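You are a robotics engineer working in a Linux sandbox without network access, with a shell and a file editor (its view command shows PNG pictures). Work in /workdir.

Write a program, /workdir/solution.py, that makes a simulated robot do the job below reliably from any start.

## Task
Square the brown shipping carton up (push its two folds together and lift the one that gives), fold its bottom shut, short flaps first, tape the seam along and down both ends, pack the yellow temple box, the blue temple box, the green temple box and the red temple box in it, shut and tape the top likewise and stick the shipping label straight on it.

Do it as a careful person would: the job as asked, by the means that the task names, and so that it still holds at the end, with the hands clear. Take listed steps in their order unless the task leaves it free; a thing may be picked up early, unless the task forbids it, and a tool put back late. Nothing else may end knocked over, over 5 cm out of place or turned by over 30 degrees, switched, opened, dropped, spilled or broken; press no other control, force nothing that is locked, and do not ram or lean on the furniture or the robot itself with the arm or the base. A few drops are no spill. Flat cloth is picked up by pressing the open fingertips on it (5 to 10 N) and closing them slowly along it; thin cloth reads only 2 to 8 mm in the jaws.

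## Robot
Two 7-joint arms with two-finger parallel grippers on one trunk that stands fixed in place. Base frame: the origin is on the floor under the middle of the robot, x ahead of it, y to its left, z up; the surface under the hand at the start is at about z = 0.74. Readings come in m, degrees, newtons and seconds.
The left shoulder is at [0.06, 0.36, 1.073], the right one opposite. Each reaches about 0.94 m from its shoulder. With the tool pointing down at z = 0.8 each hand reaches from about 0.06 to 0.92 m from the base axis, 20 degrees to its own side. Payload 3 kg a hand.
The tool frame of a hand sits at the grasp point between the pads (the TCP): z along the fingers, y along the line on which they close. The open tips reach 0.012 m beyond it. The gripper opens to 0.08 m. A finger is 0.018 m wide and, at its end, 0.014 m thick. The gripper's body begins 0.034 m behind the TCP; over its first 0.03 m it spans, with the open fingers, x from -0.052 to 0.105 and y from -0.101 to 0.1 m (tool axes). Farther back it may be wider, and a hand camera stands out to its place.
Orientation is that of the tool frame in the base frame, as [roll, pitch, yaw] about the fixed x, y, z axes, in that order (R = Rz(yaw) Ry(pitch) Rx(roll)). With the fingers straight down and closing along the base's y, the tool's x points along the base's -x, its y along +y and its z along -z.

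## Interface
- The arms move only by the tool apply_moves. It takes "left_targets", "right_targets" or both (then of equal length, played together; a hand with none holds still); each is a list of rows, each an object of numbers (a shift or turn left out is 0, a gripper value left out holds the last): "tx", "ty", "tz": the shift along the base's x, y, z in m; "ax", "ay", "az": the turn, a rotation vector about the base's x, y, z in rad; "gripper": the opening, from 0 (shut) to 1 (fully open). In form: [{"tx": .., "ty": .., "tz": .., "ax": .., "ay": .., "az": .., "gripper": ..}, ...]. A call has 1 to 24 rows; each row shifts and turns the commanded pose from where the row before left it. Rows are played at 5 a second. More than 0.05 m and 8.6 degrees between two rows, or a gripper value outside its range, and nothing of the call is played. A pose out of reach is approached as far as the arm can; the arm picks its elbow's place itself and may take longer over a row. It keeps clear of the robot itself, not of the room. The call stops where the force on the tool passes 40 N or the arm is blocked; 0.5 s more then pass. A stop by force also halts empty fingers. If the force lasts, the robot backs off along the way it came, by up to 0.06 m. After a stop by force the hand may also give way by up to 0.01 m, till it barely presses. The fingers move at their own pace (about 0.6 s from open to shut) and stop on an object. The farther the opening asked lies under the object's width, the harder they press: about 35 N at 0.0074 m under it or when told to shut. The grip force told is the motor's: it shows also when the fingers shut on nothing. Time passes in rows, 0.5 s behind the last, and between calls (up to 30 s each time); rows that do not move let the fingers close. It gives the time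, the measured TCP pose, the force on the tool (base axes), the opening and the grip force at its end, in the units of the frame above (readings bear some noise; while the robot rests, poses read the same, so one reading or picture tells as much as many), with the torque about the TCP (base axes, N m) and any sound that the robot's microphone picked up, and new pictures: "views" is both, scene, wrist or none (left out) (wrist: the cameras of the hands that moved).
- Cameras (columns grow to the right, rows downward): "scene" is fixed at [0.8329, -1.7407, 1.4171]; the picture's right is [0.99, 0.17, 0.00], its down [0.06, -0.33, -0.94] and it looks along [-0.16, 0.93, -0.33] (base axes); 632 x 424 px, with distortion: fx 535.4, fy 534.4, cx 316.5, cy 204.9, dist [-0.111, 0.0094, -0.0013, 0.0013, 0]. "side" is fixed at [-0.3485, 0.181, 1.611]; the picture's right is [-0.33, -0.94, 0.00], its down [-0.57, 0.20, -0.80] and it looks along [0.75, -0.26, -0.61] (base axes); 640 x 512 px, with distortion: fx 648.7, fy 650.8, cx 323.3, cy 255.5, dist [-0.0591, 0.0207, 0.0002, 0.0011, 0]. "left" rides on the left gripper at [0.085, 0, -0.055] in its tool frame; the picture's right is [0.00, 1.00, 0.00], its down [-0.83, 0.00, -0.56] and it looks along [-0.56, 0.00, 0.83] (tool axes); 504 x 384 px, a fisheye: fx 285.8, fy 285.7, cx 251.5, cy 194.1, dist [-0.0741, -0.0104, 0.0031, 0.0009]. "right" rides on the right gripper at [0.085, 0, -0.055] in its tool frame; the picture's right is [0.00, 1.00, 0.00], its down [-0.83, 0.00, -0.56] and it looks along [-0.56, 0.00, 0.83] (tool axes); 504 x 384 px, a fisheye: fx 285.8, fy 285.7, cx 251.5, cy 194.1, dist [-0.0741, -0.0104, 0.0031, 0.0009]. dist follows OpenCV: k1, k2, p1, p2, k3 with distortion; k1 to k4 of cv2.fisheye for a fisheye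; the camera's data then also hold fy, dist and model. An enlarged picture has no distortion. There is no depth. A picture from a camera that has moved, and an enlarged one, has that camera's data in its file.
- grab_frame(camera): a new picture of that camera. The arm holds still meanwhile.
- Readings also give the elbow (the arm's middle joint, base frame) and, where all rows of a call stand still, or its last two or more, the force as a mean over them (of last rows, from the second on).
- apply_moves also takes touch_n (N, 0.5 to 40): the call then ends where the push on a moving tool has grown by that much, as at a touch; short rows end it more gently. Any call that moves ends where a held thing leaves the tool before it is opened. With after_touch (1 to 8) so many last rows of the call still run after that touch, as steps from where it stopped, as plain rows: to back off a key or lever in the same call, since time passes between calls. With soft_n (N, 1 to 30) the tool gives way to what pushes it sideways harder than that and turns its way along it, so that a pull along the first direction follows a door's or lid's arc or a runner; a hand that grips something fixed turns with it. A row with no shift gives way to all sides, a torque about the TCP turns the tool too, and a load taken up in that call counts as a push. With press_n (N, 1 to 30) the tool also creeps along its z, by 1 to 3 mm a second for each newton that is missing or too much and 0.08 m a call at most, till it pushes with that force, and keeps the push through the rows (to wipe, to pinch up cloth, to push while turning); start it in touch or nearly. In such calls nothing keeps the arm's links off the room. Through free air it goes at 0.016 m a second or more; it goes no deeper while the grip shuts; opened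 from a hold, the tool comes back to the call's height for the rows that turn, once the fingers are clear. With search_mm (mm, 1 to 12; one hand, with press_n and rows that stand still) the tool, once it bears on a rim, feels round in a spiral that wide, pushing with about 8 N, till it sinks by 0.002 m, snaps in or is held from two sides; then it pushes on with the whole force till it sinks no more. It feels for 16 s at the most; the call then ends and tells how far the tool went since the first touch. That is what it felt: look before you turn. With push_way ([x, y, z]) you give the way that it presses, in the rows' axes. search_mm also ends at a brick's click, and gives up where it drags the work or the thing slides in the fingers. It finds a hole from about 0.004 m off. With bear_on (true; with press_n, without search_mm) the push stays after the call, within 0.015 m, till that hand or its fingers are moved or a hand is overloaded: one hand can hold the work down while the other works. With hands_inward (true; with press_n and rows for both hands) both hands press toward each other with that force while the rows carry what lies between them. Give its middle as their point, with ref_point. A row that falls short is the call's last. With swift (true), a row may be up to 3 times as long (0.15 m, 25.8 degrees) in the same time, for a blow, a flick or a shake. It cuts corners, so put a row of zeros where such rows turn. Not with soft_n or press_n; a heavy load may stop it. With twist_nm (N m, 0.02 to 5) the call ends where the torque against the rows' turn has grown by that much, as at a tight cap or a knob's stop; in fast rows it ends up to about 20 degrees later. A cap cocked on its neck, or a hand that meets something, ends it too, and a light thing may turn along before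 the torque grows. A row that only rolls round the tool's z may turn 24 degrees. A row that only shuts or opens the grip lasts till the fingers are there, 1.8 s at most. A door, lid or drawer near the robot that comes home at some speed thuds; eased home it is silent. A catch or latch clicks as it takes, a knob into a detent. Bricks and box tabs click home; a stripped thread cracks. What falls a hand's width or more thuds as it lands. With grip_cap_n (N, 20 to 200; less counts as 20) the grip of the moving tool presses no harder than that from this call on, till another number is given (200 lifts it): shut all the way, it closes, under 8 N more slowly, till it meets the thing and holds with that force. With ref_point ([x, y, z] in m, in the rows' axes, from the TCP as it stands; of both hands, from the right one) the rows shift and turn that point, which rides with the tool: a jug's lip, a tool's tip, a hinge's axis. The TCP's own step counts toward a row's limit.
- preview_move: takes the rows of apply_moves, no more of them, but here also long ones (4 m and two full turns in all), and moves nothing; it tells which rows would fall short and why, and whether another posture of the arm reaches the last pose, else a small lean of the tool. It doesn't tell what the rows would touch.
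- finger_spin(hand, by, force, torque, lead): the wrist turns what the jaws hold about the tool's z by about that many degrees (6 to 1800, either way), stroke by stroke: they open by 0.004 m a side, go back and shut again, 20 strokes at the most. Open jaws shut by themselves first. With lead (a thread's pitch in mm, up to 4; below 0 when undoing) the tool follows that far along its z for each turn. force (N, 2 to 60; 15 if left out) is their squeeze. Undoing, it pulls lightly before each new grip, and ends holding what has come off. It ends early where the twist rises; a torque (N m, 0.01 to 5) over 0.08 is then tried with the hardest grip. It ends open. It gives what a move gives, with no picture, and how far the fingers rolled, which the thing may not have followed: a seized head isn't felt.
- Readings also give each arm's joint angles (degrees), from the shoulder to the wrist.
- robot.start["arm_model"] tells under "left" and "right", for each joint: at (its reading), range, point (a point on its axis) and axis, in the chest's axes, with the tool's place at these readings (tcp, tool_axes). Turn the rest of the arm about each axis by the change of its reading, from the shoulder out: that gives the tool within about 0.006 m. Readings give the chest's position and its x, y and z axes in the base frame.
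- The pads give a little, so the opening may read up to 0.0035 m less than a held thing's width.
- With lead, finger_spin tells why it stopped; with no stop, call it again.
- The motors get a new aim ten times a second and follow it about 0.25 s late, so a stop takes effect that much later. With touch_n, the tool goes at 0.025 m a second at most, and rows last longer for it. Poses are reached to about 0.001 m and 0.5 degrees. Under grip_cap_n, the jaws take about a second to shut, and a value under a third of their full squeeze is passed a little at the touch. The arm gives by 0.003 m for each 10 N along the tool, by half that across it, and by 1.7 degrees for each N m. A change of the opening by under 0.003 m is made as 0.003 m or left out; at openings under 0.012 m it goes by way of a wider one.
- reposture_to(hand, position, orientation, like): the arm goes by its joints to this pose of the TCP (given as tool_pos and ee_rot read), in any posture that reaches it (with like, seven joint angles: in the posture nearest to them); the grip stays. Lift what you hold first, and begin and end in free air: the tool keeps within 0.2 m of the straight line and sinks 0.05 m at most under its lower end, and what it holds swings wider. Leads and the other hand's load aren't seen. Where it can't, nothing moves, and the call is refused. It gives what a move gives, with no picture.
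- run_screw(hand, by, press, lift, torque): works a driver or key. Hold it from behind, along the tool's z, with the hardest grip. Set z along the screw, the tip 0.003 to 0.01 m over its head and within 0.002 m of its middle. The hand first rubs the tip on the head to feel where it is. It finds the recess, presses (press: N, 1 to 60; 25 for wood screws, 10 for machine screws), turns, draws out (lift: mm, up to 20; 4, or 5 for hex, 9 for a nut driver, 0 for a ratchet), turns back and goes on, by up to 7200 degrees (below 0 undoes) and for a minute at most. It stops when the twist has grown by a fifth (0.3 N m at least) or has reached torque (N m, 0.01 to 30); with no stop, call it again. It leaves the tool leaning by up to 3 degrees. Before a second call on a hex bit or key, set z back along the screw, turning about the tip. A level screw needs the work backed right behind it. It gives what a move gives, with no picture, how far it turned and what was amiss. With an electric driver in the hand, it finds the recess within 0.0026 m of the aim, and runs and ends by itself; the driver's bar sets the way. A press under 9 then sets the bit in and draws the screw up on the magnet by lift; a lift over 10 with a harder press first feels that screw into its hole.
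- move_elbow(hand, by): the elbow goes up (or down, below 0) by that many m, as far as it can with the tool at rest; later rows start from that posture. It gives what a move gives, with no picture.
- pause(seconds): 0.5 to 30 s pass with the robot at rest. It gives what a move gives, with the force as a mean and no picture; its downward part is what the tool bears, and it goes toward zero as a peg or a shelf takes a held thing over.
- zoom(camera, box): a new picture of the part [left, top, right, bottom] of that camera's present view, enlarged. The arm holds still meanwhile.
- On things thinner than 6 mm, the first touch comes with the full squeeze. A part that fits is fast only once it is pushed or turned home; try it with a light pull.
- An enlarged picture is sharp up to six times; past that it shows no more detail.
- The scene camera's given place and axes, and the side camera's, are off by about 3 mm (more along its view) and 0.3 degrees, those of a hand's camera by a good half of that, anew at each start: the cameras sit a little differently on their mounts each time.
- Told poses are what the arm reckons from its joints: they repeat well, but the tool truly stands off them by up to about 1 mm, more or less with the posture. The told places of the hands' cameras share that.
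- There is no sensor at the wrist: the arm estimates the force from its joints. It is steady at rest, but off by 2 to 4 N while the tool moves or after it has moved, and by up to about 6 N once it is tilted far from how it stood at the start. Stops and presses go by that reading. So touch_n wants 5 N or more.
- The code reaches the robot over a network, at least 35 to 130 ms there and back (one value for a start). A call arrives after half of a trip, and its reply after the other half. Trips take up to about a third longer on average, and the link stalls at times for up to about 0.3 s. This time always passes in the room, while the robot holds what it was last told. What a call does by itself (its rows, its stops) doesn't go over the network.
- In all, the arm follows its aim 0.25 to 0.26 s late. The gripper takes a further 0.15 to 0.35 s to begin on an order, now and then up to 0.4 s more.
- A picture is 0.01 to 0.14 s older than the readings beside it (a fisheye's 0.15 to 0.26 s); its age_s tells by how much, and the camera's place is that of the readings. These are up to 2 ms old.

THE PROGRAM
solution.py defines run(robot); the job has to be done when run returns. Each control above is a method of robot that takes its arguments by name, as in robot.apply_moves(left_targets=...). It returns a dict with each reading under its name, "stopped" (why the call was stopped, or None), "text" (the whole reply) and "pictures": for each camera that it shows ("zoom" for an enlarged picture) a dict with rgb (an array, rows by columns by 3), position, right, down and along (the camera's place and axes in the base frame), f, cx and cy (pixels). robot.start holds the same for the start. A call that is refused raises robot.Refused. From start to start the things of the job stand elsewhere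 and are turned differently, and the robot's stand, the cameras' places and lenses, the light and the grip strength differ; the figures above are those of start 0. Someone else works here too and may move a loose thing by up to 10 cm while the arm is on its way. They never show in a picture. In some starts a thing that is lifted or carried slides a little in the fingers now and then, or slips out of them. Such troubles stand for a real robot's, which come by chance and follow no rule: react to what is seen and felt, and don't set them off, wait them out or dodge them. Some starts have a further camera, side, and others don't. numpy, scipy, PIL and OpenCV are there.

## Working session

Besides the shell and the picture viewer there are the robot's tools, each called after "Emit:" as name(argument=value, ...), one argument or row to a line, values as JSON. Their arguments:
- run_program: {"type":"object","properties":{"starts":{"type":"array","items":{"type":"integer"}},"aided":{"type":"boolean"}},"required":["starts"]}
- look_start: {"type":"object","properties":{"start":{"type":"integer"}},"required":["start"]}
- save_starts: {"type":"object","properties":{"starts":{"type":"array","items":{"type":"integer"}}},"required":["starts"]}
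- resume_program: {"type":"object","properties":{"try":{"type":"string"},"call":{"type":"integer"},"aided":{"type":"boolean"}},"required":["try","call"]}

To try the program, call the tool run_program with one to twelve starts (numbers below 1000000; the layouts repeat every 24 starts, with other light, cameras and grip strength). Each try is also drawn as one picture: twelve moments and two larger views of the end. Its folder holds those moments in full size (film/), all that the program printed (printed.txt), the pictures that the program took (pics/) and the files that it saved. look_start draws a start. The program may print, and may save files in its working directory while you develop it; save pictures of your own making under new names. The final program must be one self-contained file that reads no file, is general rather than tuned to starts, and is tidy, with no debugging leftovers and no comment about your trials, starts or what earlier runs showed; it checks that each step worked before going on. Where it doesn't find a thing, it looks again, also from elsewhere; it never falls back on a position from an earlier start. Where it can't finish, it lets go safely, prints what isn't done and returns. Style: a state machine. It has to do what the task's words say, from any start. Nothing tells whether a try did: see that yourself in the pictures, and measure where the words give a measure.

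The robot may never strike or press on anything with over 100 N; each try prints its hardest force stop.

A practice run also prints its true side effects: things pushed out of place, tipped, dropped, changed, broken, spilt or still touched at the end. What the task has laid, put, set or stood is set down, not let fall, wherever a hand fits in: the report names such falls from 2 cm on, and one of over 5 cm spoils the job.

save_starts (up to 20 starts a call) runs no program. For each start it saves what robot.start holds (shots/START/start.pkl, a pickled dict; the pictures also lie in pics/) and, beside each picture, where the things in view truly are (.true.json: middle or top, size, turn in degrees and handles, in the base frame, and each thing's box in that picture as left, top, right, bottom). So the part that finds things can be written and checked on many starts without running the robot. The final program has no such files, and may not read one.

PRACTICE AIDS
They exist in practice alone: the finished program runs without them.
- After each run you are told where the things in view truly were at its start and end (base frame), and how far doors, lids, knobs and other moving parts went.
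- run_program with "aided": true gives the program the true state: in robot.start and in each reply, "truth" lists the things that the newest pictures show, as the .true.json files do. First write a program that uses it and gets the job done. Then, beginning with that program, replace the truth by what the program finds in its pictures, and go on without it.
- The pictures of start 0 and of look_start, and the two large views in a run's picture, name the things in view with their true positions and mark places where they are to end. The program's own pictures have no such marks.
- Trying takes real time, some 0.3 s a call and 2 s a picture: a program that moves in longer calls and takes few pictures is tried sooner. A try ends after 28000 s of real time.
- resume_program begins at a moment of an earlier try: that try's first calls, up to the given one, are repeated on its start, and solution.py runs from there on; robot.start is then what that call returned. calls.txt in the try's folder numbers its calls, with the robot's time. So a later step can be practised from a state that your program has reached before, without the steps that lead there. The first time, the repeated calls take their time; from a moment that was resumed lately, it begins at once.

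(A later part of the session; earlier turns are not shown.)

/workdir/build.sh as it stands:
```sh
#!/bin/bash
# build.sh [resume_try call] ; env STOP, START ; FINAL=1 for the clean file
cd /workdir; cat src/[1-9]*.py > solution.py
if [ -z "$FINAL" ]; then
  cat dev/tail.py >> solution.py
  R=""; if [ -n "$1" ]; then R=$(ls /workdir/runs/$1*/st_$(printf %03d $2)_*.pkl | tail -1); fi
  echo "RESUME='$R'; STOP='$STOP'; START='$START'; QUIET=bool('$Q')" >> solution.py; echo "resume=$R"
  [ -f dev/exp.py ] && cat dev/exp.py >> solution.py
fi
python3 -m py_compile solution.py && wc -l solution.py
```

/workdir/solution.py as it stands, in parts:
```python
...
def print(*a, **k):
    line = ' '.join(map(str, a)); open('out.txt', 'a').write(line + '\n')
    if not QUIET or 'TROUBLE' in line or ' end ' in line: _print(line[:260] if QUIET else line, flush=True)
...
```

```bash
cd /workdir; cat src/70_pack.py
```

```text
    # ---- turning over

    def clamping(self, axis, turn, tilt, gap=None):
        """Both hands at the carton's end walls, on an axis through them. The left one's open
        fingers turn the carton, which spins on a corner of the right one's fingertips."""
        edge, out = HEEL if tilt > 0 else TOE, END + (self.gap if gap is None else gap)
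        return (axis.at(0, 0, 0, rot(X, turn)).at(-out, 0, edge[0], rot(Z, self.skew) @ aim(180, tilt - 90), edge),
                axis.at(out, 0, 0, rot(X, 35) @ aim(180, 48) @ rot(X, 6), TOE + Y * FINGER))

    def clamp(self, axis, turn, tilt):
        """Bring both hands into their postures over the carton's ends, and close in on the end
        walls till they hold firmly and both left fingers bear alike."""
        arms, along, upright = self.arms, axis.R[:, 0], self.carton.upright
        self.gap, self.skew = -0.001, (self.carton.shear - 90) * cos(turn)
        left, right = self.clamping(axis.moved(Z * (0.17 if upright else 0.12)), turn, tilt, 0.045 if upright else 0.03)
        if not upright:
            arms.fly(left=Pose(left.p + Z * 0.08 - along * 0.05, aim(axis.yaw + 60, 10)))
        arms.fly(left=arms.target["left"], jaws={"left": STROKE, "right": 0},
                 right=Pose(right.p + Z * 0.08 + along * 0.05, aim(axis.yaw + 150, 10)))
        arms.reposture("right", right, (-45, 40, 35, 98, 35, 72, -162))
        arms.reposture("left", left, (45, 35, -10, 100, 70, 35, -100) if upright else (45, 18, 0, 118, 88, 8, 85))

        def load():
            return vec((arms.force("right") - arms.force("left")) @ along / 2, arms.now["left_moment"][2] * cos(turn))

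        left, right = self.clamping(axis, turn, tilt, 0.012)
        arms.move(left=left, right=right, step=0.025, rest=1)
        free = load()
        for _ in range(14):
            left, right = self.clamping(axis, turn, tilt)
            arms.move(left=left, right=right, step=0.004)
            squeeze, twist = load() - free
            if squeeze > 14 and abs(twist) < 0.25:
                self.clamped = True
                return
            self.gap -= 0.001 * (squeeze <= 14)
            self.skew += 2 * twist * (squeeze > 4 and abs(twist) > 0.2)
        raise Trouble("the carton is not between the hands")

    def carry(self, *stations):
        """Lead the clamped carton through stations: its axis, its turn and the left hand's tilt."""
        path = []
        for (a, *before), (b, *after) in zip(stations, stations[1:]):
            angles = np.subtract(after, before)
            count = int(max(np.linalg.norm(b.p - a.p) / 0.014, (np.degrees(np.linalg.norm(turn_between(a, b))) + np.hypot(*angles)) / 5)) + 1
            path += [self.clamping(between(a, b, i / count), *(before + angles * i / count)) for i in range(1, count + 1)]
        left, right = map(list, zip(*path))
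        self.arms.move(left=left, right=right)

    def unclamp(self, drop):
        """Lower the carton till it stands, and draw the hands back from it."""
        arms, self.clamped = self.arms, False
        arms.move(**{hand: pose.moved(-Z * drop) for hand, pose in arms.target.items()}, step=0.004, touch_n=10)
        left, right = arms.target["left"], arms.target["right"]
        along = unit((right.p - left.p) * (1, 1, 0))
        for out, up, step in ((0.025, 0.005, 0.005), (0.05, 0.17, 0.04)):
            arms.fly(left=left.moved(Z * up - along * out), right=right.moved(Z * up + along * out), step=step)

    def packing_pose(self):
        """A place for the carton with room for both hands beside it, and for one at each box."""
        start, others = self.table.local(self.work_poses()[0].p)[0], self.obstacles()
        middles, skins = [block.pose.p for block in self.boxes.values()], (hand_skin(STROKE), hand_skin(0))

        def room(pose):
            hands = self.clamping(pose.at(0, 0, AXIS), 180, -44, 0.015)
            return min(0.01, clearance(middles, Carton(pose, True).boards()) - 0.112, slack("left", hands[0]) - 0.015,
                       *[clearance(hand(skin), others) for hand, skin in zip(hands, skins)])

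        return max((self.table.at(start + shift, 0.13, 0, rot(Z, yaw))
                    for shift in np.arange(0.06, 0.17, 0.015) for yaw in (-40, -45, -34, -50)), key=room)

    def turn_over(self):
        """Lift the carton between both hands, roll it over and set it on its taped bottom."""
        self.review_boxes()
        carton, goal = self.see_carton(flaps=SHUT), self.packing_pose()
        first, last = carton.pose.at(0, 0, carton.top - AXIS), goal.at(0, 0, AXIS)
        aloft = self.work_poses()[0].at(0.02, -0.005, 0.22, rot(Z, -25) @ rot(Y, 10))
        self.clamp(first, 0, 45)
        rolling = [(aloft, turn, np.interp(turn, (0, 60, 120, 180), (45, 14, 6, -22))) for turn in range(0, 181, 20)]
        self.carry((first, 0, 45), (first.moved(Z * 0.05), 0, 45), *rolling,
                   (last.moved(Z * 0.06), 180, -44), (last.moved(Z * 0.01), 180, -44))
        self.unclamp(0.011)
        self.carton = Carton(goal, True, 180 - carton.shear, (1.3,) * 4)
        self.see_carton(flaps=UNBENT)
        self.park("left", "right")
        return "check_packing"

    # ---- packing

    def swing_to(self, goal, **options):
        """Lead the right hand, fingers down, to a goal; it turns the way that its wrist allows."""
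        start = self.arms.target["right"]
        middle = (start.p + goal.p) / 2
        yaw = bearing(middle - SHOULDER["right"]) + 45 + (wrist_spin(start) + wrist_spin(goal)) / 2
        detour = np.degrees(np.linalg.norm(turn_between(start, goal))) > 90
        self.arms.fly(right=[Pose(middle, aim(yaw))] * int(detour) + [goal], turn=8, rest=1, **options)

    def next_colour(self):
        return next(colour for colour in PACKING_ORDER if colour in self.boxes)

    def see_boxes(self, reach):
        """Measure the boxes on the table that the open right hand sees. It gives their colours."""
        shot = self.arms.shot("right", BODY_ROW)
        shot.hiding += corners_of(hand_blocks(self.arms.pose("right"), STROKE - 0.006)[4:])
        shot.hiding.append(self.label((CORNERS - 0.5) * (LABEL + 0.008)))
        found = {colour: find_box(shot, colour, block.pose, reach) for colour, block in self.boxes.items()}
        found = {colour: block for colour, block in found.items()
                 if block and np.linalg.norm(block.pose.p - self.boxes[colour].pose.p) < (reach * 1.5 if colour == self.next_colour() else 0.13)}
        self.boxes.update(found)
        return list(found)

    def look_for_box(self, colour):
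        """Look where the box was, and then over the table."""
        middle = self.carton.pose.p
        places = [(self.boxes[colour].pose.p, 0.33)] + [(middle + self.table.R @ vec(x, y, 0), 0.42) for x, y in
                                                        ((-0.25, 0.05), (-0.1, 0.17), (0.15, 0), (-0.1, -0.05))]
        for place, distance in places:
            view = looking_at(place, distance, aim(bearing(place - SHOULDER["right"]), -5))
            self.swing_to(within_reach("right", view), jaws={"right": STROKE})
            self.boxes[colour] = box_block(on_table(*place[:2], 0))
            if colour in self.see_boxes(0.26):
                return
        raise Trouble(f"the {colour} box can't be seen")

    def room_for(self, colour, grip):
        """How freely the hand stands at a grip on a box."""
        others = self.obstacles(but=colour) + self.carton.boards()
        skin = hand_skin(2 * self.boxes[colour].high[1] + 0.012)
        if slack("right", grip.moved(Z * 0.1)) < 0.01 or abs(wrist_spin(grip)) > 150:
            return -1.0
        return min(clearance(grip.moved(Z * z)(skin), others) for z in (0, 0.04))

    def best_grip(self, colour):
        """The grip for packing a box; failing that, the freest one. Also whether it is the former."""
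        block = self.boxes[colour]

        def worth(grip):
            return min(self.room_for(colour, grip), 0.012) - 1e-5 * abs(wrist_spin(grip))

        grip = max((box_grip(block, end) for end in (0, 180)), key=worth)
        if worth(grip) > 0.002:
            return grip, True
        return max((box_grip(block, end, offset, pitch) for offset in (0, -0.015, 0.015, -0.03, 0.03, -0.04, 0.04)
                    for pitch in (0, -20, 20) for end in (0, 180)), key=worth), False

    def pick_box(self):
        """Find the next box, look again from right above it, grip it and lift it."""
        arms, colour = self.arms, self.next_colour()
        self.look_for_box(colour)
        for tries_left in (2, 1, 0):
            planned, above = self.boxes[colour].pose, self.best_grip(colour)[0].moved(Z * 0.1)
            if clearance(above(hand_skin(STROKE)), self.carton.boards()) < 0.006 or slack("right", above) < 0:
                return "draw_box"
            self.swing_to(above)
            hidden = colour not in self.see_boxes(0.18)
            if hidden:
                self.look_for_box(colour)
            grip, final = self.best_grip(colour)
            still = np.linalg.norm(self.boxes[colour].pose.p - planned.p) < 0.012
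            aligned = not hidden and (grip.R * arms.target["right"].R).sum() > 2.7
            require(still or tries_left, f"the {colour} box keeps moving")
            if still and (aligned or hidden):
                break
        if not aligned:
            self.swing_to(grip.moved(Z * 0.1))
        block = self.boxes[colour]
        arms.move(right=grip.moved(Z * 0.03), jaws={"right": 2 * block.high[1] + 0.012}, step=0.025, rest=1)
        require(not arms.move(right=grip, step=0.005, touch_n=9), f"a finger meets something at the {colour} box")
        arms.grip(right=0)
        out = out_from_under(self.label, block)
        arms.move(right=[grip.moved(Z * 0.012 + out), grip.moved(Z * 0.05 + out)], step=0.015)
        require(abs(arms.opening("right") - 2 * block.high[1]) < 0.006, f"the {colour} box is not in the jaws")
        self.held = Block(grip.inverse() @ block.pose, block.low, block.high)
        return "place_box" if final else "shift_box"

    def draw_box(self):
        """Draw a box that lies too far off or too near the carton into the open, with the fingertips on its top."""
        arms, colour = self.arms, self.next_colour()
        block, others = self.boxes[colour], self.obstacles(but=colour) + self.carton.boards()

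        def room(hand):
            return min(clearance(hand(hand_skin(0)), others), slack("right", hand.moved(Z * 0.1)),
                       0.001 * (130 - abs(wrist_spin(hand))), 0.015)

        def gain(shift):
            there = Block(block.pose.moved(shift), block.low, block.high)
            return min(room(touch.moved(shift)), self.table.local(there.corners())[:, 1].min(),
                       *[clearance(block.skin() + shift * share, others) + 0.01 for share in (0.4, 0.7, 1)],
                       max(self.room_for(colour, box_grip(there, end)) for end in (0, 180))) - 0.03 * np.linalg.norm(shift)

        touch = max((Pose().at(*block.pose(0, 0, block.high[2]), aim(yaw, pitch), HEEL)
                     for pitch in (10, 22, 35) for yaw in range(0, 360, 20)), key=room)
        shift = max((rot(Z, course) @ X * length for length in (0.03, 0.06, 0.1, 0.14) for course in range(0, 360, 30)), key=gain)
        touch = touch.moved(-0.011 * unit(shift))      # drawn by its rear, the box does not tip
        self.swing_to(touch.moved(Z * 0.12), jaws={"right": 0})
        arms.move(right=touch.moved(Z * 0.012), step=0.025)
        require(arms.move(right=touch.moved(-Z * 0.012), step=0.002, touch_n=7), f"the {colour} box is not felt")
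        arms.move(right=[arms.target["right"].moved(shift * share - Z * 0.0015) for share in (0, 1)], step=0.005, touch_n=20)
        arms.fly(right=within_reach("right", arms.target["right"].moved(Z * 0.22)))
        self.park("right")
        block.pose = block.pose.moved(shift)
        return "check_packing"

    def shift_box(self):
        """Set the held box down at a free place nearby, to grip it anew."""
        arms, colour = self.arms, self.next_colour()
        old, others = self.boxes[colour].pose, self.obstacles(but=colour) + self.carton.boards()
        places = [self.table.at(x, y, 0, rot(Z, 90 + wrap(old.yaw - self.table.yaw - 90 + 90, 360) // 180 * 180))
                  for x in self.table.local(self.carton.pose.p)[0] - np.arange(0.24, 0.4, 0.03) for y in np.arange(0.09, 0.25, 0.03)]

        def worth(place):
            block = Block(place, self.held.low, self.held.high)
            room = min(0.015, clearance(block.skin(), others), self.room_for(colour, place @ self.held.pose.inverse()),
                       max(self.room_for(colour, box_grip(block, end)) for end in (0, 180)))
            return room - 0.02 * np.linalg.norm(place.p - old.p)

        place = max(places, key=worth)
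        down = place @ self.held.pose.inverse()
        rise = max(0.12 + down.p[2] - arms.target["right"].p[2], 0)
        arms.move(right=arms.target["right"].moved(Z * rise), step=0.03)
        self.swing_to(down.moved(Z * (arms.target["right"].p[2] - down.p[2])), step=0.03)
        arms.move(right=down.moved(Z * 0.015), step=0.025)
        arms.move(right=down, step=0.005, touch_n=7)
        arms.grip(right=2 * self.held.high[1] + 0.012)
        arms.fly(right=down.moved(Z * 0.12))
        self.boxes[colour], self.held = Block(place, self.held.low, self.held.high), None
        return "check_packing"

    def over_carton(self):
        """The right hand's pose for looking straight down into the open carton."""
        rim = self.carton.pose(0, 0, self.carton.crease + FLAP)
        views = [looking_at(rim, 0.24, aim(self.carton.pose.yaw + 90, pitch)) for pitch in (-20, -16, -12, -8)]
        return next((view for view in views if slack("right", view) > 0.025), views[-1])

    def look_inside(self):
        self.swing_to(self.over_carton())
        shot = self.arms.shot("right")
        return packed_spans(shot, self.see_carton([shot], flaps=UNBENT))

    def see_held_box(self, shot, colour):
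        """Measure how the box sits in the jaws: it may slide and tilt between the pads."""
        hand, held = self.arms.pose("right"), self.held

        def seat(q):
            return Block(hand.at(*q[:3], rot(Y, q[3])) @ held.pose, held.low, held.high)

        view = View(shot, hand(0.03, 0, 0), 0.065, rim=0.001)
        evidence = view.filled(view.evidence(colour), [seat((x, y, 0, 0)).corners() for x in (-0.006, 0.006) for y in (-0.002, 0.002)])
        found, score = fit([(view, evidence)], lambda q: [seat(q).corners()], np.zeros(4), (0.006, 0.001, 0.003, 4), rounds=16)
        require(score > 0.35, f"the {colour} box sits badly in the jaws")
        self.held = Block(hand.inverse() @ seat(found * (1, 0, 1, 1)).pose, held.low, held.high)
        return seat(found)

    def inside(self, x, z, y=0.021):
        """The right hand's fingertips in the carton. Off its middle, the hand leans to fit in."""
        lean = np.sign(x) * np.interp(abs(x), (0, 0.02, 0.025), (0, 6, 10))
        return self.carton.pose.at(x, y, z, rot(Y, -lean) @ aim(90, PACKING_PITCH), TIP)

    def enter(self):
        """Go in between the flaps: the hand's back goes first and makes room for its camera."""
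        way = [self.inside(0, self.carton.crease + FLAP + z, y) for y, z in
               ((0.016, 0.04), (0.016, -0.055), (0.026, -0.062), (0.026, -0.078), (0.021, -0.09))]
        self.arms.move(right=way[0], step=0.03)
        require(not self.arms.move(right=way[1:], step=0.005, touch_n=9), "the hand does not pass between the flaps")

    def leave(self):
        """Draw the hand out of the carton, up its middle."""
        height = np.clip(self.arms.pose("right")(TIP)[2] - TABLE_Z + 0.005, 0.08, 0.225)
        self.arms.move(right=[self.inside(0, height), self.inside(0, 0.225)], step=0.025)

    def place_box(self):
        """Lower the box into the carton and lean it on the rim of a short bottom flap."""
        arms, colour, x, view = self.arms, self.next_colour(), self.slot, self.over_carton()
        arms.move(right=between(arms.target["right"], Pose(view.p, arms.target["right"].R), 0.15).moved(Z * 0.17), step=0.03)
        self.swing_to(view, step=0.03)
        shot = arms.shot("right", BODY_ROW)
        block = self.see_held_box(shot, colour)
        if not -0.059 < (self.held.corners() @ rot(Y, -PACKING_PITCH).T)[:, 0].min() < -0.040:
            return "shift_box"
        shot.hiding.append(Block(block.pose, block.low - 0.002, block.high + 0.002).corners())
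        shot.last_row = FINGER_ROW
        self.see_carton([shot], flaps=UNBENT)
        floor = 2 * BOARD + TABLE_Z - self.inside(0, 0)(self.held.corners())[:, 2].min()
        self.enter()
        arms.move(right=[self.inside(x, 0.07), self.inside(x, floor)], step=0.005, touch_n=8)
        if arms.pose("right")(TIP)[2] - TABLE_Z > floor + 0.018 and self.roomy:
            self.leave()
            return "shift_box"
        arms.grip(right=2 * self.held.high[1] + 0.008)
        self.held = None
        arms.move(right=self.inside(0.92 * x, max(0.058, arms.pose("right")(TIP)[2] - TABLE_Z + 0.03)), step=0.015)
        if len(self.boxes) > 1:
            self.push_apart(-0.02 * np.sign(x), len(PACKING_ORDER) - len(self.boxes) + 1)
        self.leave()
        return "check_packing"

    def push_apart(self, x, count):
        """Come down between the boxes and push them toward the end walls: with the shut fingers,
        and farther by opening them, as far as so many boxes leave room."""
        arms, end = self.arms, 0.02 * np.sign(self.slot)
        arms.move(right=self.inside(x, 0.058), jaws={"right": 0}, step=0.015, rest=1)
        if arms.move(right=self.inside(x, 0.021), step=0.005, touch_n=8):
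            return
        arms.move(right=[self.inside(end, 0.021)] + [self.inside(-0.6 * end, 0.021)] * (count > 2), step=0.008)
        arms.grip(right=0.064 if count > 2 else STROKE)
        arms.move(right=self.inside(-0.6 * end if count > 2 else -end, 0.021), step=0.008)
        arms.move(right=self.inside(0, 0.025), jaws={"right": 0.02}, step=0.004)

    def check_packing(self):
        """Note which boxes lie in the carton, and see that there is room for the next one."""
        for tries_left in (2, 1, 0):
            spans = self.look_inside()
            self.boxes = {colour: block for colour, block in self.boxes.items() if colour not in spans}
            if not self.boxes:
                self.done("pack the boxes")
                return "bring_back"
            edges = [-LONG / 2, *np.ravel(sorted(spans.values(), key=min)), LONG / 2]
            low, high = max(zip(edges[::2], edges[1::2]), key=lambda gap: min(gap[1], 0.07) - max(gap[0], -0.07))
            middle = (low + high) / 2
            offset = np.clip(max(-low, high) - 0.045, 0.018, 0.025) if len(self.boxes) > 1 else min(abs(middle), 0.025)
            self.slot = offset if middle > 0 else -offset
            self.roomy = min(self.slot - low, high - self.slot) > BOX[1] / 2 + FINGER + 0.004
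            if self.roomy or not tries_left:
                return "pick_box"
            self.enter()
            self.push_apart(np.clip(middle, -0.02, 0.02), len(spans))
            self.leave()

    def recover_packing(self):
        """Draw the hand up; a box that it still holds is set down and taken anew."""
        arms, hand = self.arms, self.arms.pose("right")
        arms.settle("right")
        holds = self.held and abs(arms.opening("right") - 2 * self.held.high[1]) < 0.006
        tip = self.carton.pose.local(hand(TIP))
        if np.all(np.abs(tip) < (LONG / 2, SHORT / 2, 0.2)):
            self.leave()
        else:
            arms.fly(right=within_reach("right", hand.moved(Z * max(0.24 - tip[2], 0))), step=0.025)
        if holds:
            return "shift_box"
        self.held = None
        self.park("right")
        return "check_packing"

    def bring_back(self):
        """Carry the carton between both hands to where they can fold and tape it."""
        carton, goal = self.see_carton(flaps=UNBENT), self.work_pose()
        height, lift, *hold = (AXIS + 0.007, 0, 180, -44) if carton.upright else (carton.top - AXIS, 0.01, 0, 45)
        slant = rot(Y, -4 * carton.upright)      # the right hand passes over the tape gun
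        first, last = carton.pose.at(0, 0, height, slant), goal.at(0, 0, height, slant)
        self.clamp(first, *hold)
        self.carry(*[(axis, *hold) for axis in (first, first.moved(Z * lift), last.moved(Z * lift))])
        self.unclamp(lift + 0.001)
        self.carton = Carton(goal, carton.upright, carton.shear, carton.flaps)
        self.see_carton(flaps=UNBENT)
        return "fold_short_flaps"
```

```bash
cd /workdir; cat src/80_label.py src/90_run.py; ls runs | tail -15; grep -n -B6 -A6 "long flap is not down" runs/107_start180/out.txt
```

```text
    # ---- labelling

    def see_label(self):
        """Find the label on its feeder, from further places if need be."""
        for yaw, distance in ((45, 0.26), (20, 0.33), (70, 0.38)):
            self.swing_to(within_reach("right", looking_at(self.label.p, distance, aim(yaw))), jaws={"right": 0.052})
            found = find_label(self.arms.shot("right"), self.label.p, 0.2, FEEDER_TOP, self.label.yaw)
            if found:
                self.label = found
                return found
        raise Trouble("the label is not on its feeder")

    def label_on_feeder(self):
        """The left hand looks whether the label is still there."""
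        self.arms.fly(left=looking_at(self.label.p, 0.33, aim(-45)), rest=1)
        found = find_label(self.arms.shot("left"), self.label.p, 0.2, FEEDER_TOP, self.label.yaw)
        self.arms.fly(left=PARKED["left"])
        return found is not None

    def take_label(self):
        """Pinch the label's free end and peel it off the feeder."""
        arms = self.arms
        self.park("right")
        self.see_carton(flaps=SHUT)
        self.park("left")
        label = self.see_label()
        arms.fly(right=Pose(label(-0.16, 0, 0.19), aim(label.yaw + 45)))
        arms.reposture("right", pinching(label, -0.09, 0.15), (-25, 50, 55, 120, -110, 20, -25))
        arms.fly(right=pinching(label, -0.025, 0.04), step=0.025)
        arms.move(right=pinching(label, 0.005, 0.006), step=0.012)
        require(not arms.move(right=pinching(label, 0.03, 0.006), step=0.005, touch_n=10), "a finger meets the feeder")
        arms.move(right=pinching(label, 0.033, 0.021), step=0.004)
        arms.grip(right=0.03)
        arms.move(right=pinching(label, 0.0235, 0.017), step=0.004)
        arms.grip(right=0)
        self.label_held = True
        arms.move(right=[pinching(label, x, z) for x, z in ((0.024, 0.03), (0.034, 0.06), (0.034, 0.115))], step=0.008)
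        arms.fly(right=pinching(label, -0.07, 0.18), step=0.025)
        return "lay_label"

    def label_place(self, y=SHORT / 4):
        """A pose on the carton's top for the label, with its free end to the right."""
        return self.carton.pose.at(0.016, y, self.carton.top, rot(Z, 180))

    def lay_label(self):
        """Look how the label hangs, let its far end touch the far flap and roll the rest down.
        The left hand holds it there while the right one's finger comes off the glue."""
        arms, middle, goal = self.arms, self.label_place(0), self.label_place()
        hover = pinching(middle, 0.055, 0.095)
        arms.reposture("right", hover.moved(Z * 0.07), (-58, 70, 75, 95, -30, 70, -186))
        arms.fly(right=hover, left=looking_at(middle(0.03, 0, 0.03), 0.33, aim(self.carton.pose.yaw, 15)),
                 jaws={"right": 0}, rest=1)

        def hanging(q):
            return middle.at(q[0], q[1], 0.095, rot(Z, q[2]) @ rot(Y, q[3]), (0.016 - LABEL[0] / 2, 0, 0))

        found, score = fit(label_sights(arms.shot("left"), self.carton), lambda q: [hanging(q)((CORNERS - 0.5) * LABEL)],
                           (-0.002, 0, 0, 55), (0.004, 0.005, 4, 2), pull=vec(30, 0, 0, 30))
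        require(score > 0.5, "the label is not in the jaws")
        aimed = goal @ middle.at(found[0], found[1], 0, rot(Z, found[2])).inverse() @ middle
        way = ((0.055, 0.095), (0.055, 0.079), (0.037, 0.06), (0.025, 0.04), (0.021, 0.026), (0.021, 0.018))
        arms.move(right=[pinching(aimed, x, z) for x, z in way], step=0.005, rest=1)
        holding = [goal.at(x, 0, z, aim(180, 34), HEEL) for x, z in ((0.075, 0.06), (0.046, 0.008), (0.046, -0.008))]
        arms.move(left=holding[:2], jaws={"left": 0}, step=0.02, rest=1)
        require(arms.move(left=holding[2], step=0.002, touch_n=8), "the carton's top is not felt")
        arms.move(right=pinching(aimed, 0.023, 0.022), jaws={"right": 0.012}, rest=3)
        self.label_held = False
        arms.move(right=pinching(aimed, -0.02, 0.022), step=0.005)
        arms.fly(right=pinching(aimed, -0.05, 0.16), left=holding[0].moved(Z * 0.06))
        arms.fly(left=PARKED["left"])
        return "press_label"

    def see_stuck_label(self):
        """Measure the label that lies on the carton's top."""
        goal = self.label_place()
        self.swing_to(looking_at(goal.p, 0.3, aim(goal.yaw, -15)), jaws={"right": 0})
        shot = self.arms.shot("right")
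        self.see_carton([shot], flaps=SHUT)
        found, score = fit(label_sights(shot, self.carton), lambda q: [goal.at(*q[:2], 0, rot(Z, q[2]))((CORNERS - 0.5) * LABEL)],
                           np.zeros(3), (0.02, 0.015, 8))
        require(score > 0.5, "the label does not lie on the carton")
        return goal.at(*found[:2], 0, rot(Z, found[2]))

    def press_label(self):
        """Dab the label down all over, and see that it is straight."""
        arms = self.arms
        self.park("right")
        label, places = self.see_stuck_label(), np.linspace(0.048, -0.048, 6)

        def dabbing(x, z):
            return label.at(x, 0, z, aim(0), TIP)

        arms.fly(right=dabbing(places[0], 0.012))
        require(arms.move(right=dabbing(places[0], -0.008), step=0.002, touch_n=7), "the carton's top is not felt")
        depth = label.local(arms.pose("right")(TIP))[2] - 0.0025
        for opening in (0, 0.026, 0.048):
            arms.move(right=dabbing(places[0], 0.007), jaws={"right": opening}, step=0.005, rest=3)
            arms.move(right=[dabbing(x, z) for x in places for z in (0.007, depth, depth, 0.007)], step=0.007)
            places = places[::-1]
        arms.fly(right=dabbing(places[0], 0.1))
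        skew = wrap(self.see_stuck_label().yaw - self.carton.pose.yaw, 180)
        self.park("right")
        if abs(skew) < 5:
            self.done("stick the label on straight")

    # ---- mishaps

    def withdraw(self):
        """Set down the carton if it hangs by a flap, let go of it and bring both hands to rest."""
        arms = self.arms
        arms.settle(*SHOULDER)
        holding = [hand for hand in SHOULDER if arms.holds_board(hand)]
        if holding:
            arms.move(**{hand: arms.target[hand].moved(-Z * 0.05) for hand in holding}, step=0.005, touch_n=6)
            arms.grip(**dict.fromkeys(holding, 0.034))
        arms.fly(**{hand: [within_reach(hand, pose.moved(Z * 0.01 - pose.R[:, 2] * 0.015), 0),
                           within_reach(hand, pose.moved(Z * max(TABLE_Z + 0.34 - pose.p[2], 0.01) - pose.R[:, 2] * 0.03))]
                    for hand, pose in arms.target.items()}, step=0.02)
        self.park("left", "right")

    def recover_erecting(self):
        """See whether the carton lies flat, lies open or stands, and go on from there."""
        self.withdraw()
        last = self.carton or Carton(self.flat.at(SHORT / 2 * cos(self.shear), 0, 0), False, max(self.shear, 30))
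        shots = self.take_viewpoints(last.pose(0, 0, 0.08))
        sights = carton_sights(shots, last.pose(0, 0, 0.08), 0.34)
        lying, lying_score = fit(sights, lambda q: corners_of(lying_carton(on_table(*q[:3]), abs(q[3]))),
                                 (*last.pose(-0.07, 0, 0)[:2], last.pose.yaw, min(self.shear, 30)), (0.05, 0.05, 12, 15), rounds=34)
        standing, score = fit(sights, lambda q: corners_of(Carton(on_table(*q[:3]), False, q[3]).boards()),
                              (*last.pose.p[:2], last.pose.yaw, last.shear), (0.05, 0.05, 12, 20), rounds=34)
        require(max(lying_score, score) > 0.3, "the carton can't be made out")
        if score > lying_score:
            self.carton = Carton(on_table(*standing[:3]), False, standing[3])
            self.see_carton(shear=4, flaps=(8, 8, 8, 8))
            return "square"
        self.carton, self.flat, self.shear = None, on_table(*lying[:3]), abs(lying[3])
        self.see_lying(shots)
        return "stand_up" if self.shear > 17 else "open_tube"

    def recover_folding(self):
        """Measure the carton and its flaps anew."""
        self.withdraw()
        shots = self.take_viewpoints(self.carton.pose(0, 0, self.carton.crease))
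        for spread in (0.03, 0.012):
            self.see_carton(shots, spread, flaps=(10, 15, 10, 15), doubt=True)
        return "fold_short_flaps"

    def recover_carrying(self):
        """Set the carton down if it is still between the hands. Its tape tells whether it is turned over yet."""
        arms, old = self.arms, self.carton
        arms.settle(*SHOULDER)
        left, right = arms.target["left"], arms.target["right"]
        if self.clamped:
            self.unclamp(max(min(left.p[2], right.p[2]) - TABLE_Z - AXIS, 0))
        self.withdraw()
        for pose in (old.pose, on_table(*(left.p + right.p)[:2] / 2, bearing(right.p - left.p))):
            self.carton, shots = Carton(pose, old.upright, 90, old.flaps), self.take_viewpoints(pose(0, 0, old.waist))
            with contextlib.suppress(Trouble):
                carton = self.see_carton(shots, spread=0.03, flaps=UNBENT)
                break
        else:
            raise Trouble("the carton has fallen over")
        self.park("left", "right")
        if self.taped and not carton.upright:
            if bare_length(shots, carton) < 0.16:
                return "turn_over"
            self.carton = Carton(carton.pose, True, carton.shear)
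        return "check_packing" if self.carton.upright and self.boxes else "fold_short_flaps"

    def recover_labelling(self):
        """Go on from where the label is: on its feeder, in the jaws or on the carton."""
        self.withdraw()
        if self.label_on_feeder():
            return "take_label"
        self.label_held = not self.label_held      # it is not where it was thought to be
        return "lay_label" if self.label_held else "press_label"

    def give_up(self):
        """Set down what the right hand holds and bring both hands clear."""
        with contextlib.suppress(Trouble):
            state = "recover_taping" if self.holds_gun() else "recover_packing"
            while self.holds_gun() or self.held:
                state = getattr(self, state)()
        with contextlib.suppress(Trouble):
            self.withdraw()


# ---------------------------------------------------------------- the state machine

RECOVERY = {state: recovery for recovery, states in {
    "recover_erecting": ("open_tube", "stand_up", "square"),
    "recover_folding": ("fold_short_flaps", "fold_long_flaps"),
    "recover_taping": ("find_gun_home", "shift_gun", "take_gun", "bring_gun", "tape_right_end", "tape_seam",
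                       "tape_left_end", "return_gun", "lay_gun_down", "check_tape", "look_again_for_gun"),
    "recover_carrying": ("turn_over", "bring_back"),
    "recover_packing": ("check_packing", "pick_box", "draw_box", "shift_box", "place_box"),
    "recover_labelling": ("tidy_gun", "take_label", "lay_label", "press_label"),
}.items() for state in (recovery, *states)}
MOST_MISHAPS, MOST_VISITS = 8, 24      # for each kind of recovery, and for each state


def run(robot):
    job, state, visits = Job(robot), "survey", collections.Counter()
    while state:
        visits[state] += 1
        if visits[state] > (MOST_MISHAPS if RECOVERY.get(state) == state else MOST_VISITS):
            state = "give_up"
        try:
            state = getattr(job, state)()
        except Trouble as trouble:
            print(f"{state}: {trouble}")
            state = RECOVERY.get(state, "give_up")
    print("Not done: " + "; ".join(job.to_do) if job.to_do else "The carton is packed, taped and labelled.")
105_start191
105_start198
106_start187
107_start180
107_start192
107_start193
107_start194
107_start195
107_start196
107_start197
107_start199
107_start200
107_start201
107_start202
107_start203
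105-  337 see d[3 -1] y-59.9 sh92 fl[1 2 1 2] s0.82
106-337 fold_short_flaps t=706 real=931
107-  349 see d[-1 -0] y-59.9 sh92 fl[1 72 1 3] s0.83
108-  359 see d[0 0] y-59.8 sh92 fl[0 73 1 73] s0.83
109-359 fold_long_flaps t=756 real=986
110-  373 see d[-2 -1] y-59.6 sh92 fl[0 90 90 90] s0.95
111:373 TROUBLE fold_long_flaps a long flap is not down ['fold_long_flaps:1091']
112-  373   l[-102 2 119] F[-2 -2 16] w48 e9 r[40 -93 310] F[0 2 1] w0 e1
113-373 recover_folding t=790 real=1026
114-  379 see d[2 -1] y-59.6 sh93 fl[1 95 52 94] s0.91
115-  379 see d[-0 0] y-59.7 sh92 fl[1 100 52 93] s0.90
116-379 fold_short_flaps t=802 real=1039
117-381 fold_long_flaps t=811 real=1043
```

```bash
cd /workdir; cat dev/calls.py | head -30; cat dev/mos.py; ls runs/107_start180 | head -30; sed -n 355,380p runs/107_start180/log.txt
```

```text
import sys,glob,os
d=sys.argv[1]; a,b=int(sys.argv[2]),int(sys.argv[3])
pics=sorted(os.path.basename(f)[:-4] for f in glob.glob(d+'/pics/*.png') if not os.path.basename(f).startswith('000'))
t0=0;k=0;cur=0;o=[]
for l in open(d+'/calls.txt'):
    w=l.split()
    if not w[0].isdigit(): continue
    t=float(w[1]); tag=''
    if w[3]=='grab_frame': tag=pics[k]; cur=int(tag[:3]); k+=1
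    if a<=cur<=b: o.append(f"{w[0]}:{tag or ('' if w[3]=='apply_moves' else w[3][:3])}{'' if tag else format(t-t0,'.1f')}")
    t0=t
print(' '.join(o))
import sys, cv2, numpy as np
def mos(files, out, cols=3, w=632):
    ims=[]
    for f in files:
        im=cv2.imread(f)
        if im is None: im=np.zeros((100,100,3),np.uint8)
        s=w/im.shape[1]
        im=cv2.resize(im,None,fx=s,fy=s,interpolation=cv2.INTER_AREA if s<1 else cv2.INTER_CUBIC)
        cv2.putText(im,'/'.join(f.split('/')[-3:]),(3,14),0,0.45,(0,255,255),1)
        ims.append(im)
    h=max(i.shape[0] for i in ims)
    rows=(len(ims)+cols-1)//cols
    M=np.zeros((rows*h,cols*w+2,3),np.uint8)
    for k,i in enumerate(ims):
        M[(k//cols)*h:(k//cols)*h+i.shape[0],(k%cols)*w:(k%cols)*w+i.shape[1]]=i
    cv2.imwrite(out,M)
if __name__=='__main__':
    mos(sys.argv[4:],sys.argv[1],int(sys.argv[2]),int(sys.argv[3]))
calls.txt
film
film.png
fit_003_002.jpg
fit_003_003.jpg
fit_003_004.jpg
fit_003_005.jpg
fit_003_006.jpg
fit_003_007.jpg
fit_003_008.jpg
fit_003_009.jpg
fit_003_010.jpg
fit_003_011.jpg
fit_006_012.jpg
fit_019_013.jpg
fit_035_014.jpg
fit_037_015.jpg
fit_037_016.jpg
fit_037_017.jpg
fit_037_018.jpg
fit_049_019.jpg
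fit_061_020.jpg
fit_071_021.jpg
fit_085_022.jpg
fit_087_023.jpg
fit_093_024.jpg
fit_095_025.jpg
fit_099_026.jpg
fit_106_027.jpg
fit_146_028.jpg
355 apply_moves t=751.8 r[605 -159 881] F[2 -1 -1] w0.0 q[4 27 18 110 -12 56 -1]    |  
356 apply_moves t=753.0 r[616 -176 992] F[1 -2 -1] w0.0 q[2 18 18 105 -8 70 -6]    |  
357 apply_moves t=755.9 l[462 -67 1133] F[1 0 -1] w80.0 q[26 -7 21 126 3 37 0] r[550 -276 1157] F[2 0 -0] w0.0 q[-5 -14 12 122 6 67 -30]    |  
358 grab_frame t=None     |  
359 grab_frame t=None     |  
360 apply_moves t=761.6 l[544 29 993] F[-0 0 0] w0.0 q[29 5 9 132 88 15 -105] r[586 -247 976] F[1 -1 -0] w80.0 q[-3 2 15 133 3 37 -21]    |  
361 apply_moves t=763.2 r[587 -247 891] F[1 0 -1] w80.0 q[-2 13 14 135 -1 25 -18]    |  
362 apply_moves t=764.9 r[586 -247 851] F[4 1 3] w79.9 q[-1 18 12 135 -3 19 -17]    |  
363 apply_moves t=767.1 l[667 -76 913] F[-0 1 1] w0.0 q[30 37 8 97 107 17 -125]    |  
364 apply_moves t=771.2 l[604 -113 859] F[-2 0 11] w0.0 q[38 39 5 99 130 17 -145]    |  
365 apply_moves t=772.8 r[586 -247 975] F[0 0 0] w80.0 q[-3 2 15 133 3 37 -21]    |  
366 apply_moves t=775.3 r[564 -306 947] F[1 -0 -1] w0.0 q[-6 3 12 135 -1 42 -23]    |  
367 apply_moves t=780.7 r[634 -264 869] F[1 -1 -0] w0.0 q[-4 23 13 120 -8 37 -15]    |  
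368 apply_moves t=782.2 r[642 -260 863] F[-0 0 16] w0.0 q[-2 26 12 117 -9 40 -14]    |  
369 apply_moves t=784.4 l[570 -136 888] F[1 0 -1] w48.2 q[40 36 9 100 121 7 -133]    |  
370 apply_moves t=786.3 l[571 -136 859] F[-2 2 16] w48.2 q[43 39 5 98 128 10 -140]    |  
371 apply_moves t=788.1 r[643 -260 903] F[1 1 1] w0.0 q[-4 21 14 118 -7 42 -16]    |  
372 apply_moves t=789.9 r[560 -307 1050] F[2 1 1] w0.0 q[-8 -14 13 142 21 34 -41]    |  
373 grab_frame t=None     |  
374 apply_moves t=795.4 l[557 -116 1090] F[0 -1 -1] w48.2 q[37 11 11 116 63 9 -72] r[552 -313 1107] F[1 -0 -1] w0.0 q[-9 -20 12 139 19 44 -39]    |  
375 reposture_to t=798.1 l[300 260 1139] F[2 -2 -0] w48.2 q[23 -57 -0 154 0 82 -22]    |  
376 reposture_to t=799.5 r[500 -501 1119] F[1 -1 -0] w0.0 q[-18 -17 0 130 0 67 -38]    |  
377 apply_moves t=802.5 l[460 -67 1154] F[1 0 -1] w48.2 q[26 -9 20 124 3 39 0] r[548 -276 1176] F[1 1 -1] w0.0 q[-5 -15 12 120 6 70 -30]    |  
378 grab_frame t=None     |  
379 grab_frame t=None     |  
380 reposture_to t=809.2 l[300 260 1140] F[2 -0 0] w48.2 q[22 -57 0 154 0 82 -23]    |  
```

```bash
cd /workdir; FINAL=1 ./build.sh; python3 -m pyflakes solution.py 2>&1 | head; python3 - <<'E'
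import ast,re,collections
src=open('solution.py').read()
tree=ast.parse(src)
words=collections.Counter(re.findall(r'[A-Za-z_]\w*',src))
names=set()
for n in ast.walk(tree):
    if isinstance(n,(ast.FunctionDef,ast.ClassDef)): names.add(n.name)
    if isinstance(n,ast.Name) and isinstance(n.ctx,ast.Store): names.add(n.id)
    if isinstance(n,ast.Attribute) and isinstance(n.ctx,ast.Store): names.add(n.attr)
    if isinstance(n,ast.arg): names.add(n.arg)
print([n for n in names if words[n]<2])
# unused locals / args per function
for f in ast.walk(tree):
    if isinstance(f,ast.FunctionDef):
        st={n.id for n in ast.walk(f) if isinstance(n,ast.Name) and isinstance(n.ctx,ast.Store)}|{a.arg for a in f.args.args}
        ld={n.id for n in ast.walk(f) if isinstance(n,ast.Name) and isinstance(n.ctx,ast.Load)}
        u=st-ld-{'_','self'}
        if u: print(f.name,u)
for i,l in enumerate(src.split('\n'),1):
    if len(l)>124: print(i,len(l),l.strip()[:70])
print(sum(len(l)>120 for l in src.split('\n')))
E
```

```text
2081 solution.py
python3.13: No module named pyflakes
['__matmul__', '__call__', 'run']
444 126 stickers = [b for b in self.blobs(white) if (b & core).sum() > 0.35 * 
573 127 middle, sides = (np.median(patch.saturation[:, part], axis=1) for part
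955 127 carton = next((place for place in places if slack("left", flap_grips(p
1049 128 arms.move(right=[pressing(a) for a in (100, 110, 120, 130, 134 if cart
1068 127 return at(0.04, reach * sin(angle) - hinge - 0.004, crease + reach * c
1391 126 return leaning(next((more for more in range(14) if slack("left", leani
1408 134 arms.move(right=[self.rolling(-0.17, self.carton.top + 0.01, 65), self
1483 128 arms.fly(right=[arms.target["right"].moved(aside + Z * rise) for rise 
1556 141 count = int(max(np.linalg.norm(b.p - a.p) / 0.014, (np.degrees(np.lina
1619 145 if block and np.linalg.norm(block.pose.p - self.boxes[colour].pose.p) 
1704 130 shift = max((rot(Z, course) @ X * length for length in (0.03, 0.06, 0.
1709 125 arms.move(right=[arms.target["right"].moved(shift * share - Z * 0.0015
1720 133 for x in self.table.local(self.carton.pose.p)[0] - np.arange(0.24, 0.4
1759 135 evidence = view.filled(view.evidence(colour), [seat((x, y, 0, 0)).corn
1760 127 found, score = fit([(view, evidence)], lambda q: [seat(q).corners()], 
1785 125 arms.move(right=between(arms.target["right"], Pose(view.p, arms.target
1947 130 found, score = fit(label_sights(shot, self.carton), lambda q: [goal.at
1996 132 (*last.pose(-0.07, 0, 0)[:2], last.pose.yaw, min(self.shear, 30)), (0.
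28
```

```bash
cd /workdir; cp solution.py /tmp/before.py; awk 'length>120{print FILENAME":"FNR":"$0}' src/*.py
```

```text
src/30_vision.py:119:        stickers = [b for b in self.blobs(white) if (b & core).sum() > 0.35 * b.sum() and (b & inside).sum() > 0.97 * b.sum()]
src/30_vision.py:248:        middle, sides = (np.median(patch.saturation[:, part], axis=1) for part in (np.abs(y[0]) < 0.013, np.abs(y[0]) > 0.037))
src/30_vision.py:271:            if score > 0.55 and view.shown[view.outline([block.corners()]) > 0].mean() > (0.4 if away < 0.012 else 0.85):
src/50_job.py:71:                    boxes[colour] = boxes.get(colour) or find_box(shot, colour, flat.at(-0.2, 0, 0), 0.38, postures=[BOX])
src/50_job.py:195:        places = [Carton(flat.at(x - 0.015 - shift, middle_y, 0), False, shear + 8) for shift in np.arange(0, 0.1, 0.02)]
src/50_job.py:198:        carton = next((place for place in places if slack("left", flap_grips(place.pose, place.shear)[0]) > 0.015), places[-1])
src/50_job.py:282:                                      carton.crease - INSET + reach * cos(angle) + 0.002 * sin(angle), aim(90, -12), TIP)
src/50_job.py:292:            arms.move(right=[pressing(a) for a in (100, 110, 120, 130, 134 if carton.upright else 138)], step=0.005, touch_n=12)
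src/50_job.py:311:            return at(0.04, reach * sin(angle) - hinge - 0.004, crease + reach * cos(angle) + 0.002 * sin(angle), aim(90), TIP)
src/60_tape.py:97:        yield from (self.way_by_roll(gun, shift) for shift in shifts if self.easing_swing(gun.moved(shift * 0.8), 0.011))
src/60_tape.py:230:            if ("snap" in heard and len(passed) > 2) or (abs(passed[-1][0] - passed[0][0]) > 0.04 and "rip" not in heard):
src/60_tape.py:277:        return leaning(next((more for more in range(14) if slack("left", leaning(more, 0, 0.07)) > 0.012), 14), shift, height)
src/60_tape.py:294:        arms.move(right=[self.rolling(-0.17, self.carton.top + 0.01, 65), self.rolling(-0.16, self.carton.top + 0.09, 35)], step=0.02)
src/60_tape.py:369:        arms.fly(right=[arms.target["right"].moved(aside + Z * rise) for rise in (0, max(carton.top + 0.06 - z, 0))], step=0.02)
src/70_pack.py:46:            count = int(max(np.linalg.norm(b.p - a.p) / 0.014, (np.degrees(np.linalg.norm(turn_between(a, b))) + np.hypot(*angles)) / 5)) + 1
src/70_pack.py:47:            path += [self.clamping(between(a, b, i / count), *(before + angles * i / count)) for i in range(1, count + 1)]
src/70_pack.py:109:                 if block and np.linalg.norm(block.pose.p - self.boxes[colour].pose.p) < (reach * 1.5 if colour == self.next_colour() else 0.13)}
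src/70_pack.py:190:                       max(self.room_for(colour, box_grip(there, end)) for end in (0, 180))) - 0.03 * np.linalg.norm(shift)
src/70_pack.py:194:        shift = max((rot(Z, course) @ X * length for length in (0.03, 0.06, 0.1, 0.14) for course in range(0, 360, 30)), key=gain)
src/70_pack.py:199:        arms.move(right=[arms.target["right"].moved(shift * share - Z * 0.0015) for share in (0, 1)], step=0.005, touch_n=20)
src/70_pack.py:210:                  for x in self.table.local(self.carton.pose.p)[0] - np.arange(0.24, 0.4, 0.03) for y in np.arange(0.09, 0.25, 0.03)]
src/70_pack.py:249:        evidence = view.filled(view.evidence(colour), [seat((x, y, 0, 0)).corners() for x in (-0.006, 0.006) for y in (-0.002, 0.002)])
src/70_pack.py:250:        found, score = fit([(view, evidence)], lambda q: [seat(q).corners()], np.zeros(4), (0.006, 0.001, 0.003, 4), rounds=16)
src/70_pack.py:275:        arms.move(right=between(arms.target["right"], Pose(view.p, arms.target["right"].R), 0.15).moved(Z * 0.17), step=0.03)
src/80_label.py:58:        found, score = fit(label_sights(arms.shot("left"), self.carton), lambda q: [hanging(q)((CORNERS - 0.5) * LABEL)],
src/80_label.py:80:        found, score = fit(label_sights(shot, self.carton), lambda q: [goal.at(*q[:2], 0, rot(Z, q[2]))((CORNERS - 0.5) * LABEL)],
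src/90_run.py:13:                           within_reach(hand, pose.moved(Z * max(TABLE_Z + 0.34 - pose.p[2], 0.01) - pose.R[:, 2] * 0.03))]
src/90_run.py:24:                                 (*last.pose(-0.07, 0, 0)[:2], last.pose.yaw, min(self.shear, 30)), (0.05, 0.05, 12, 15), rounds=34)
```

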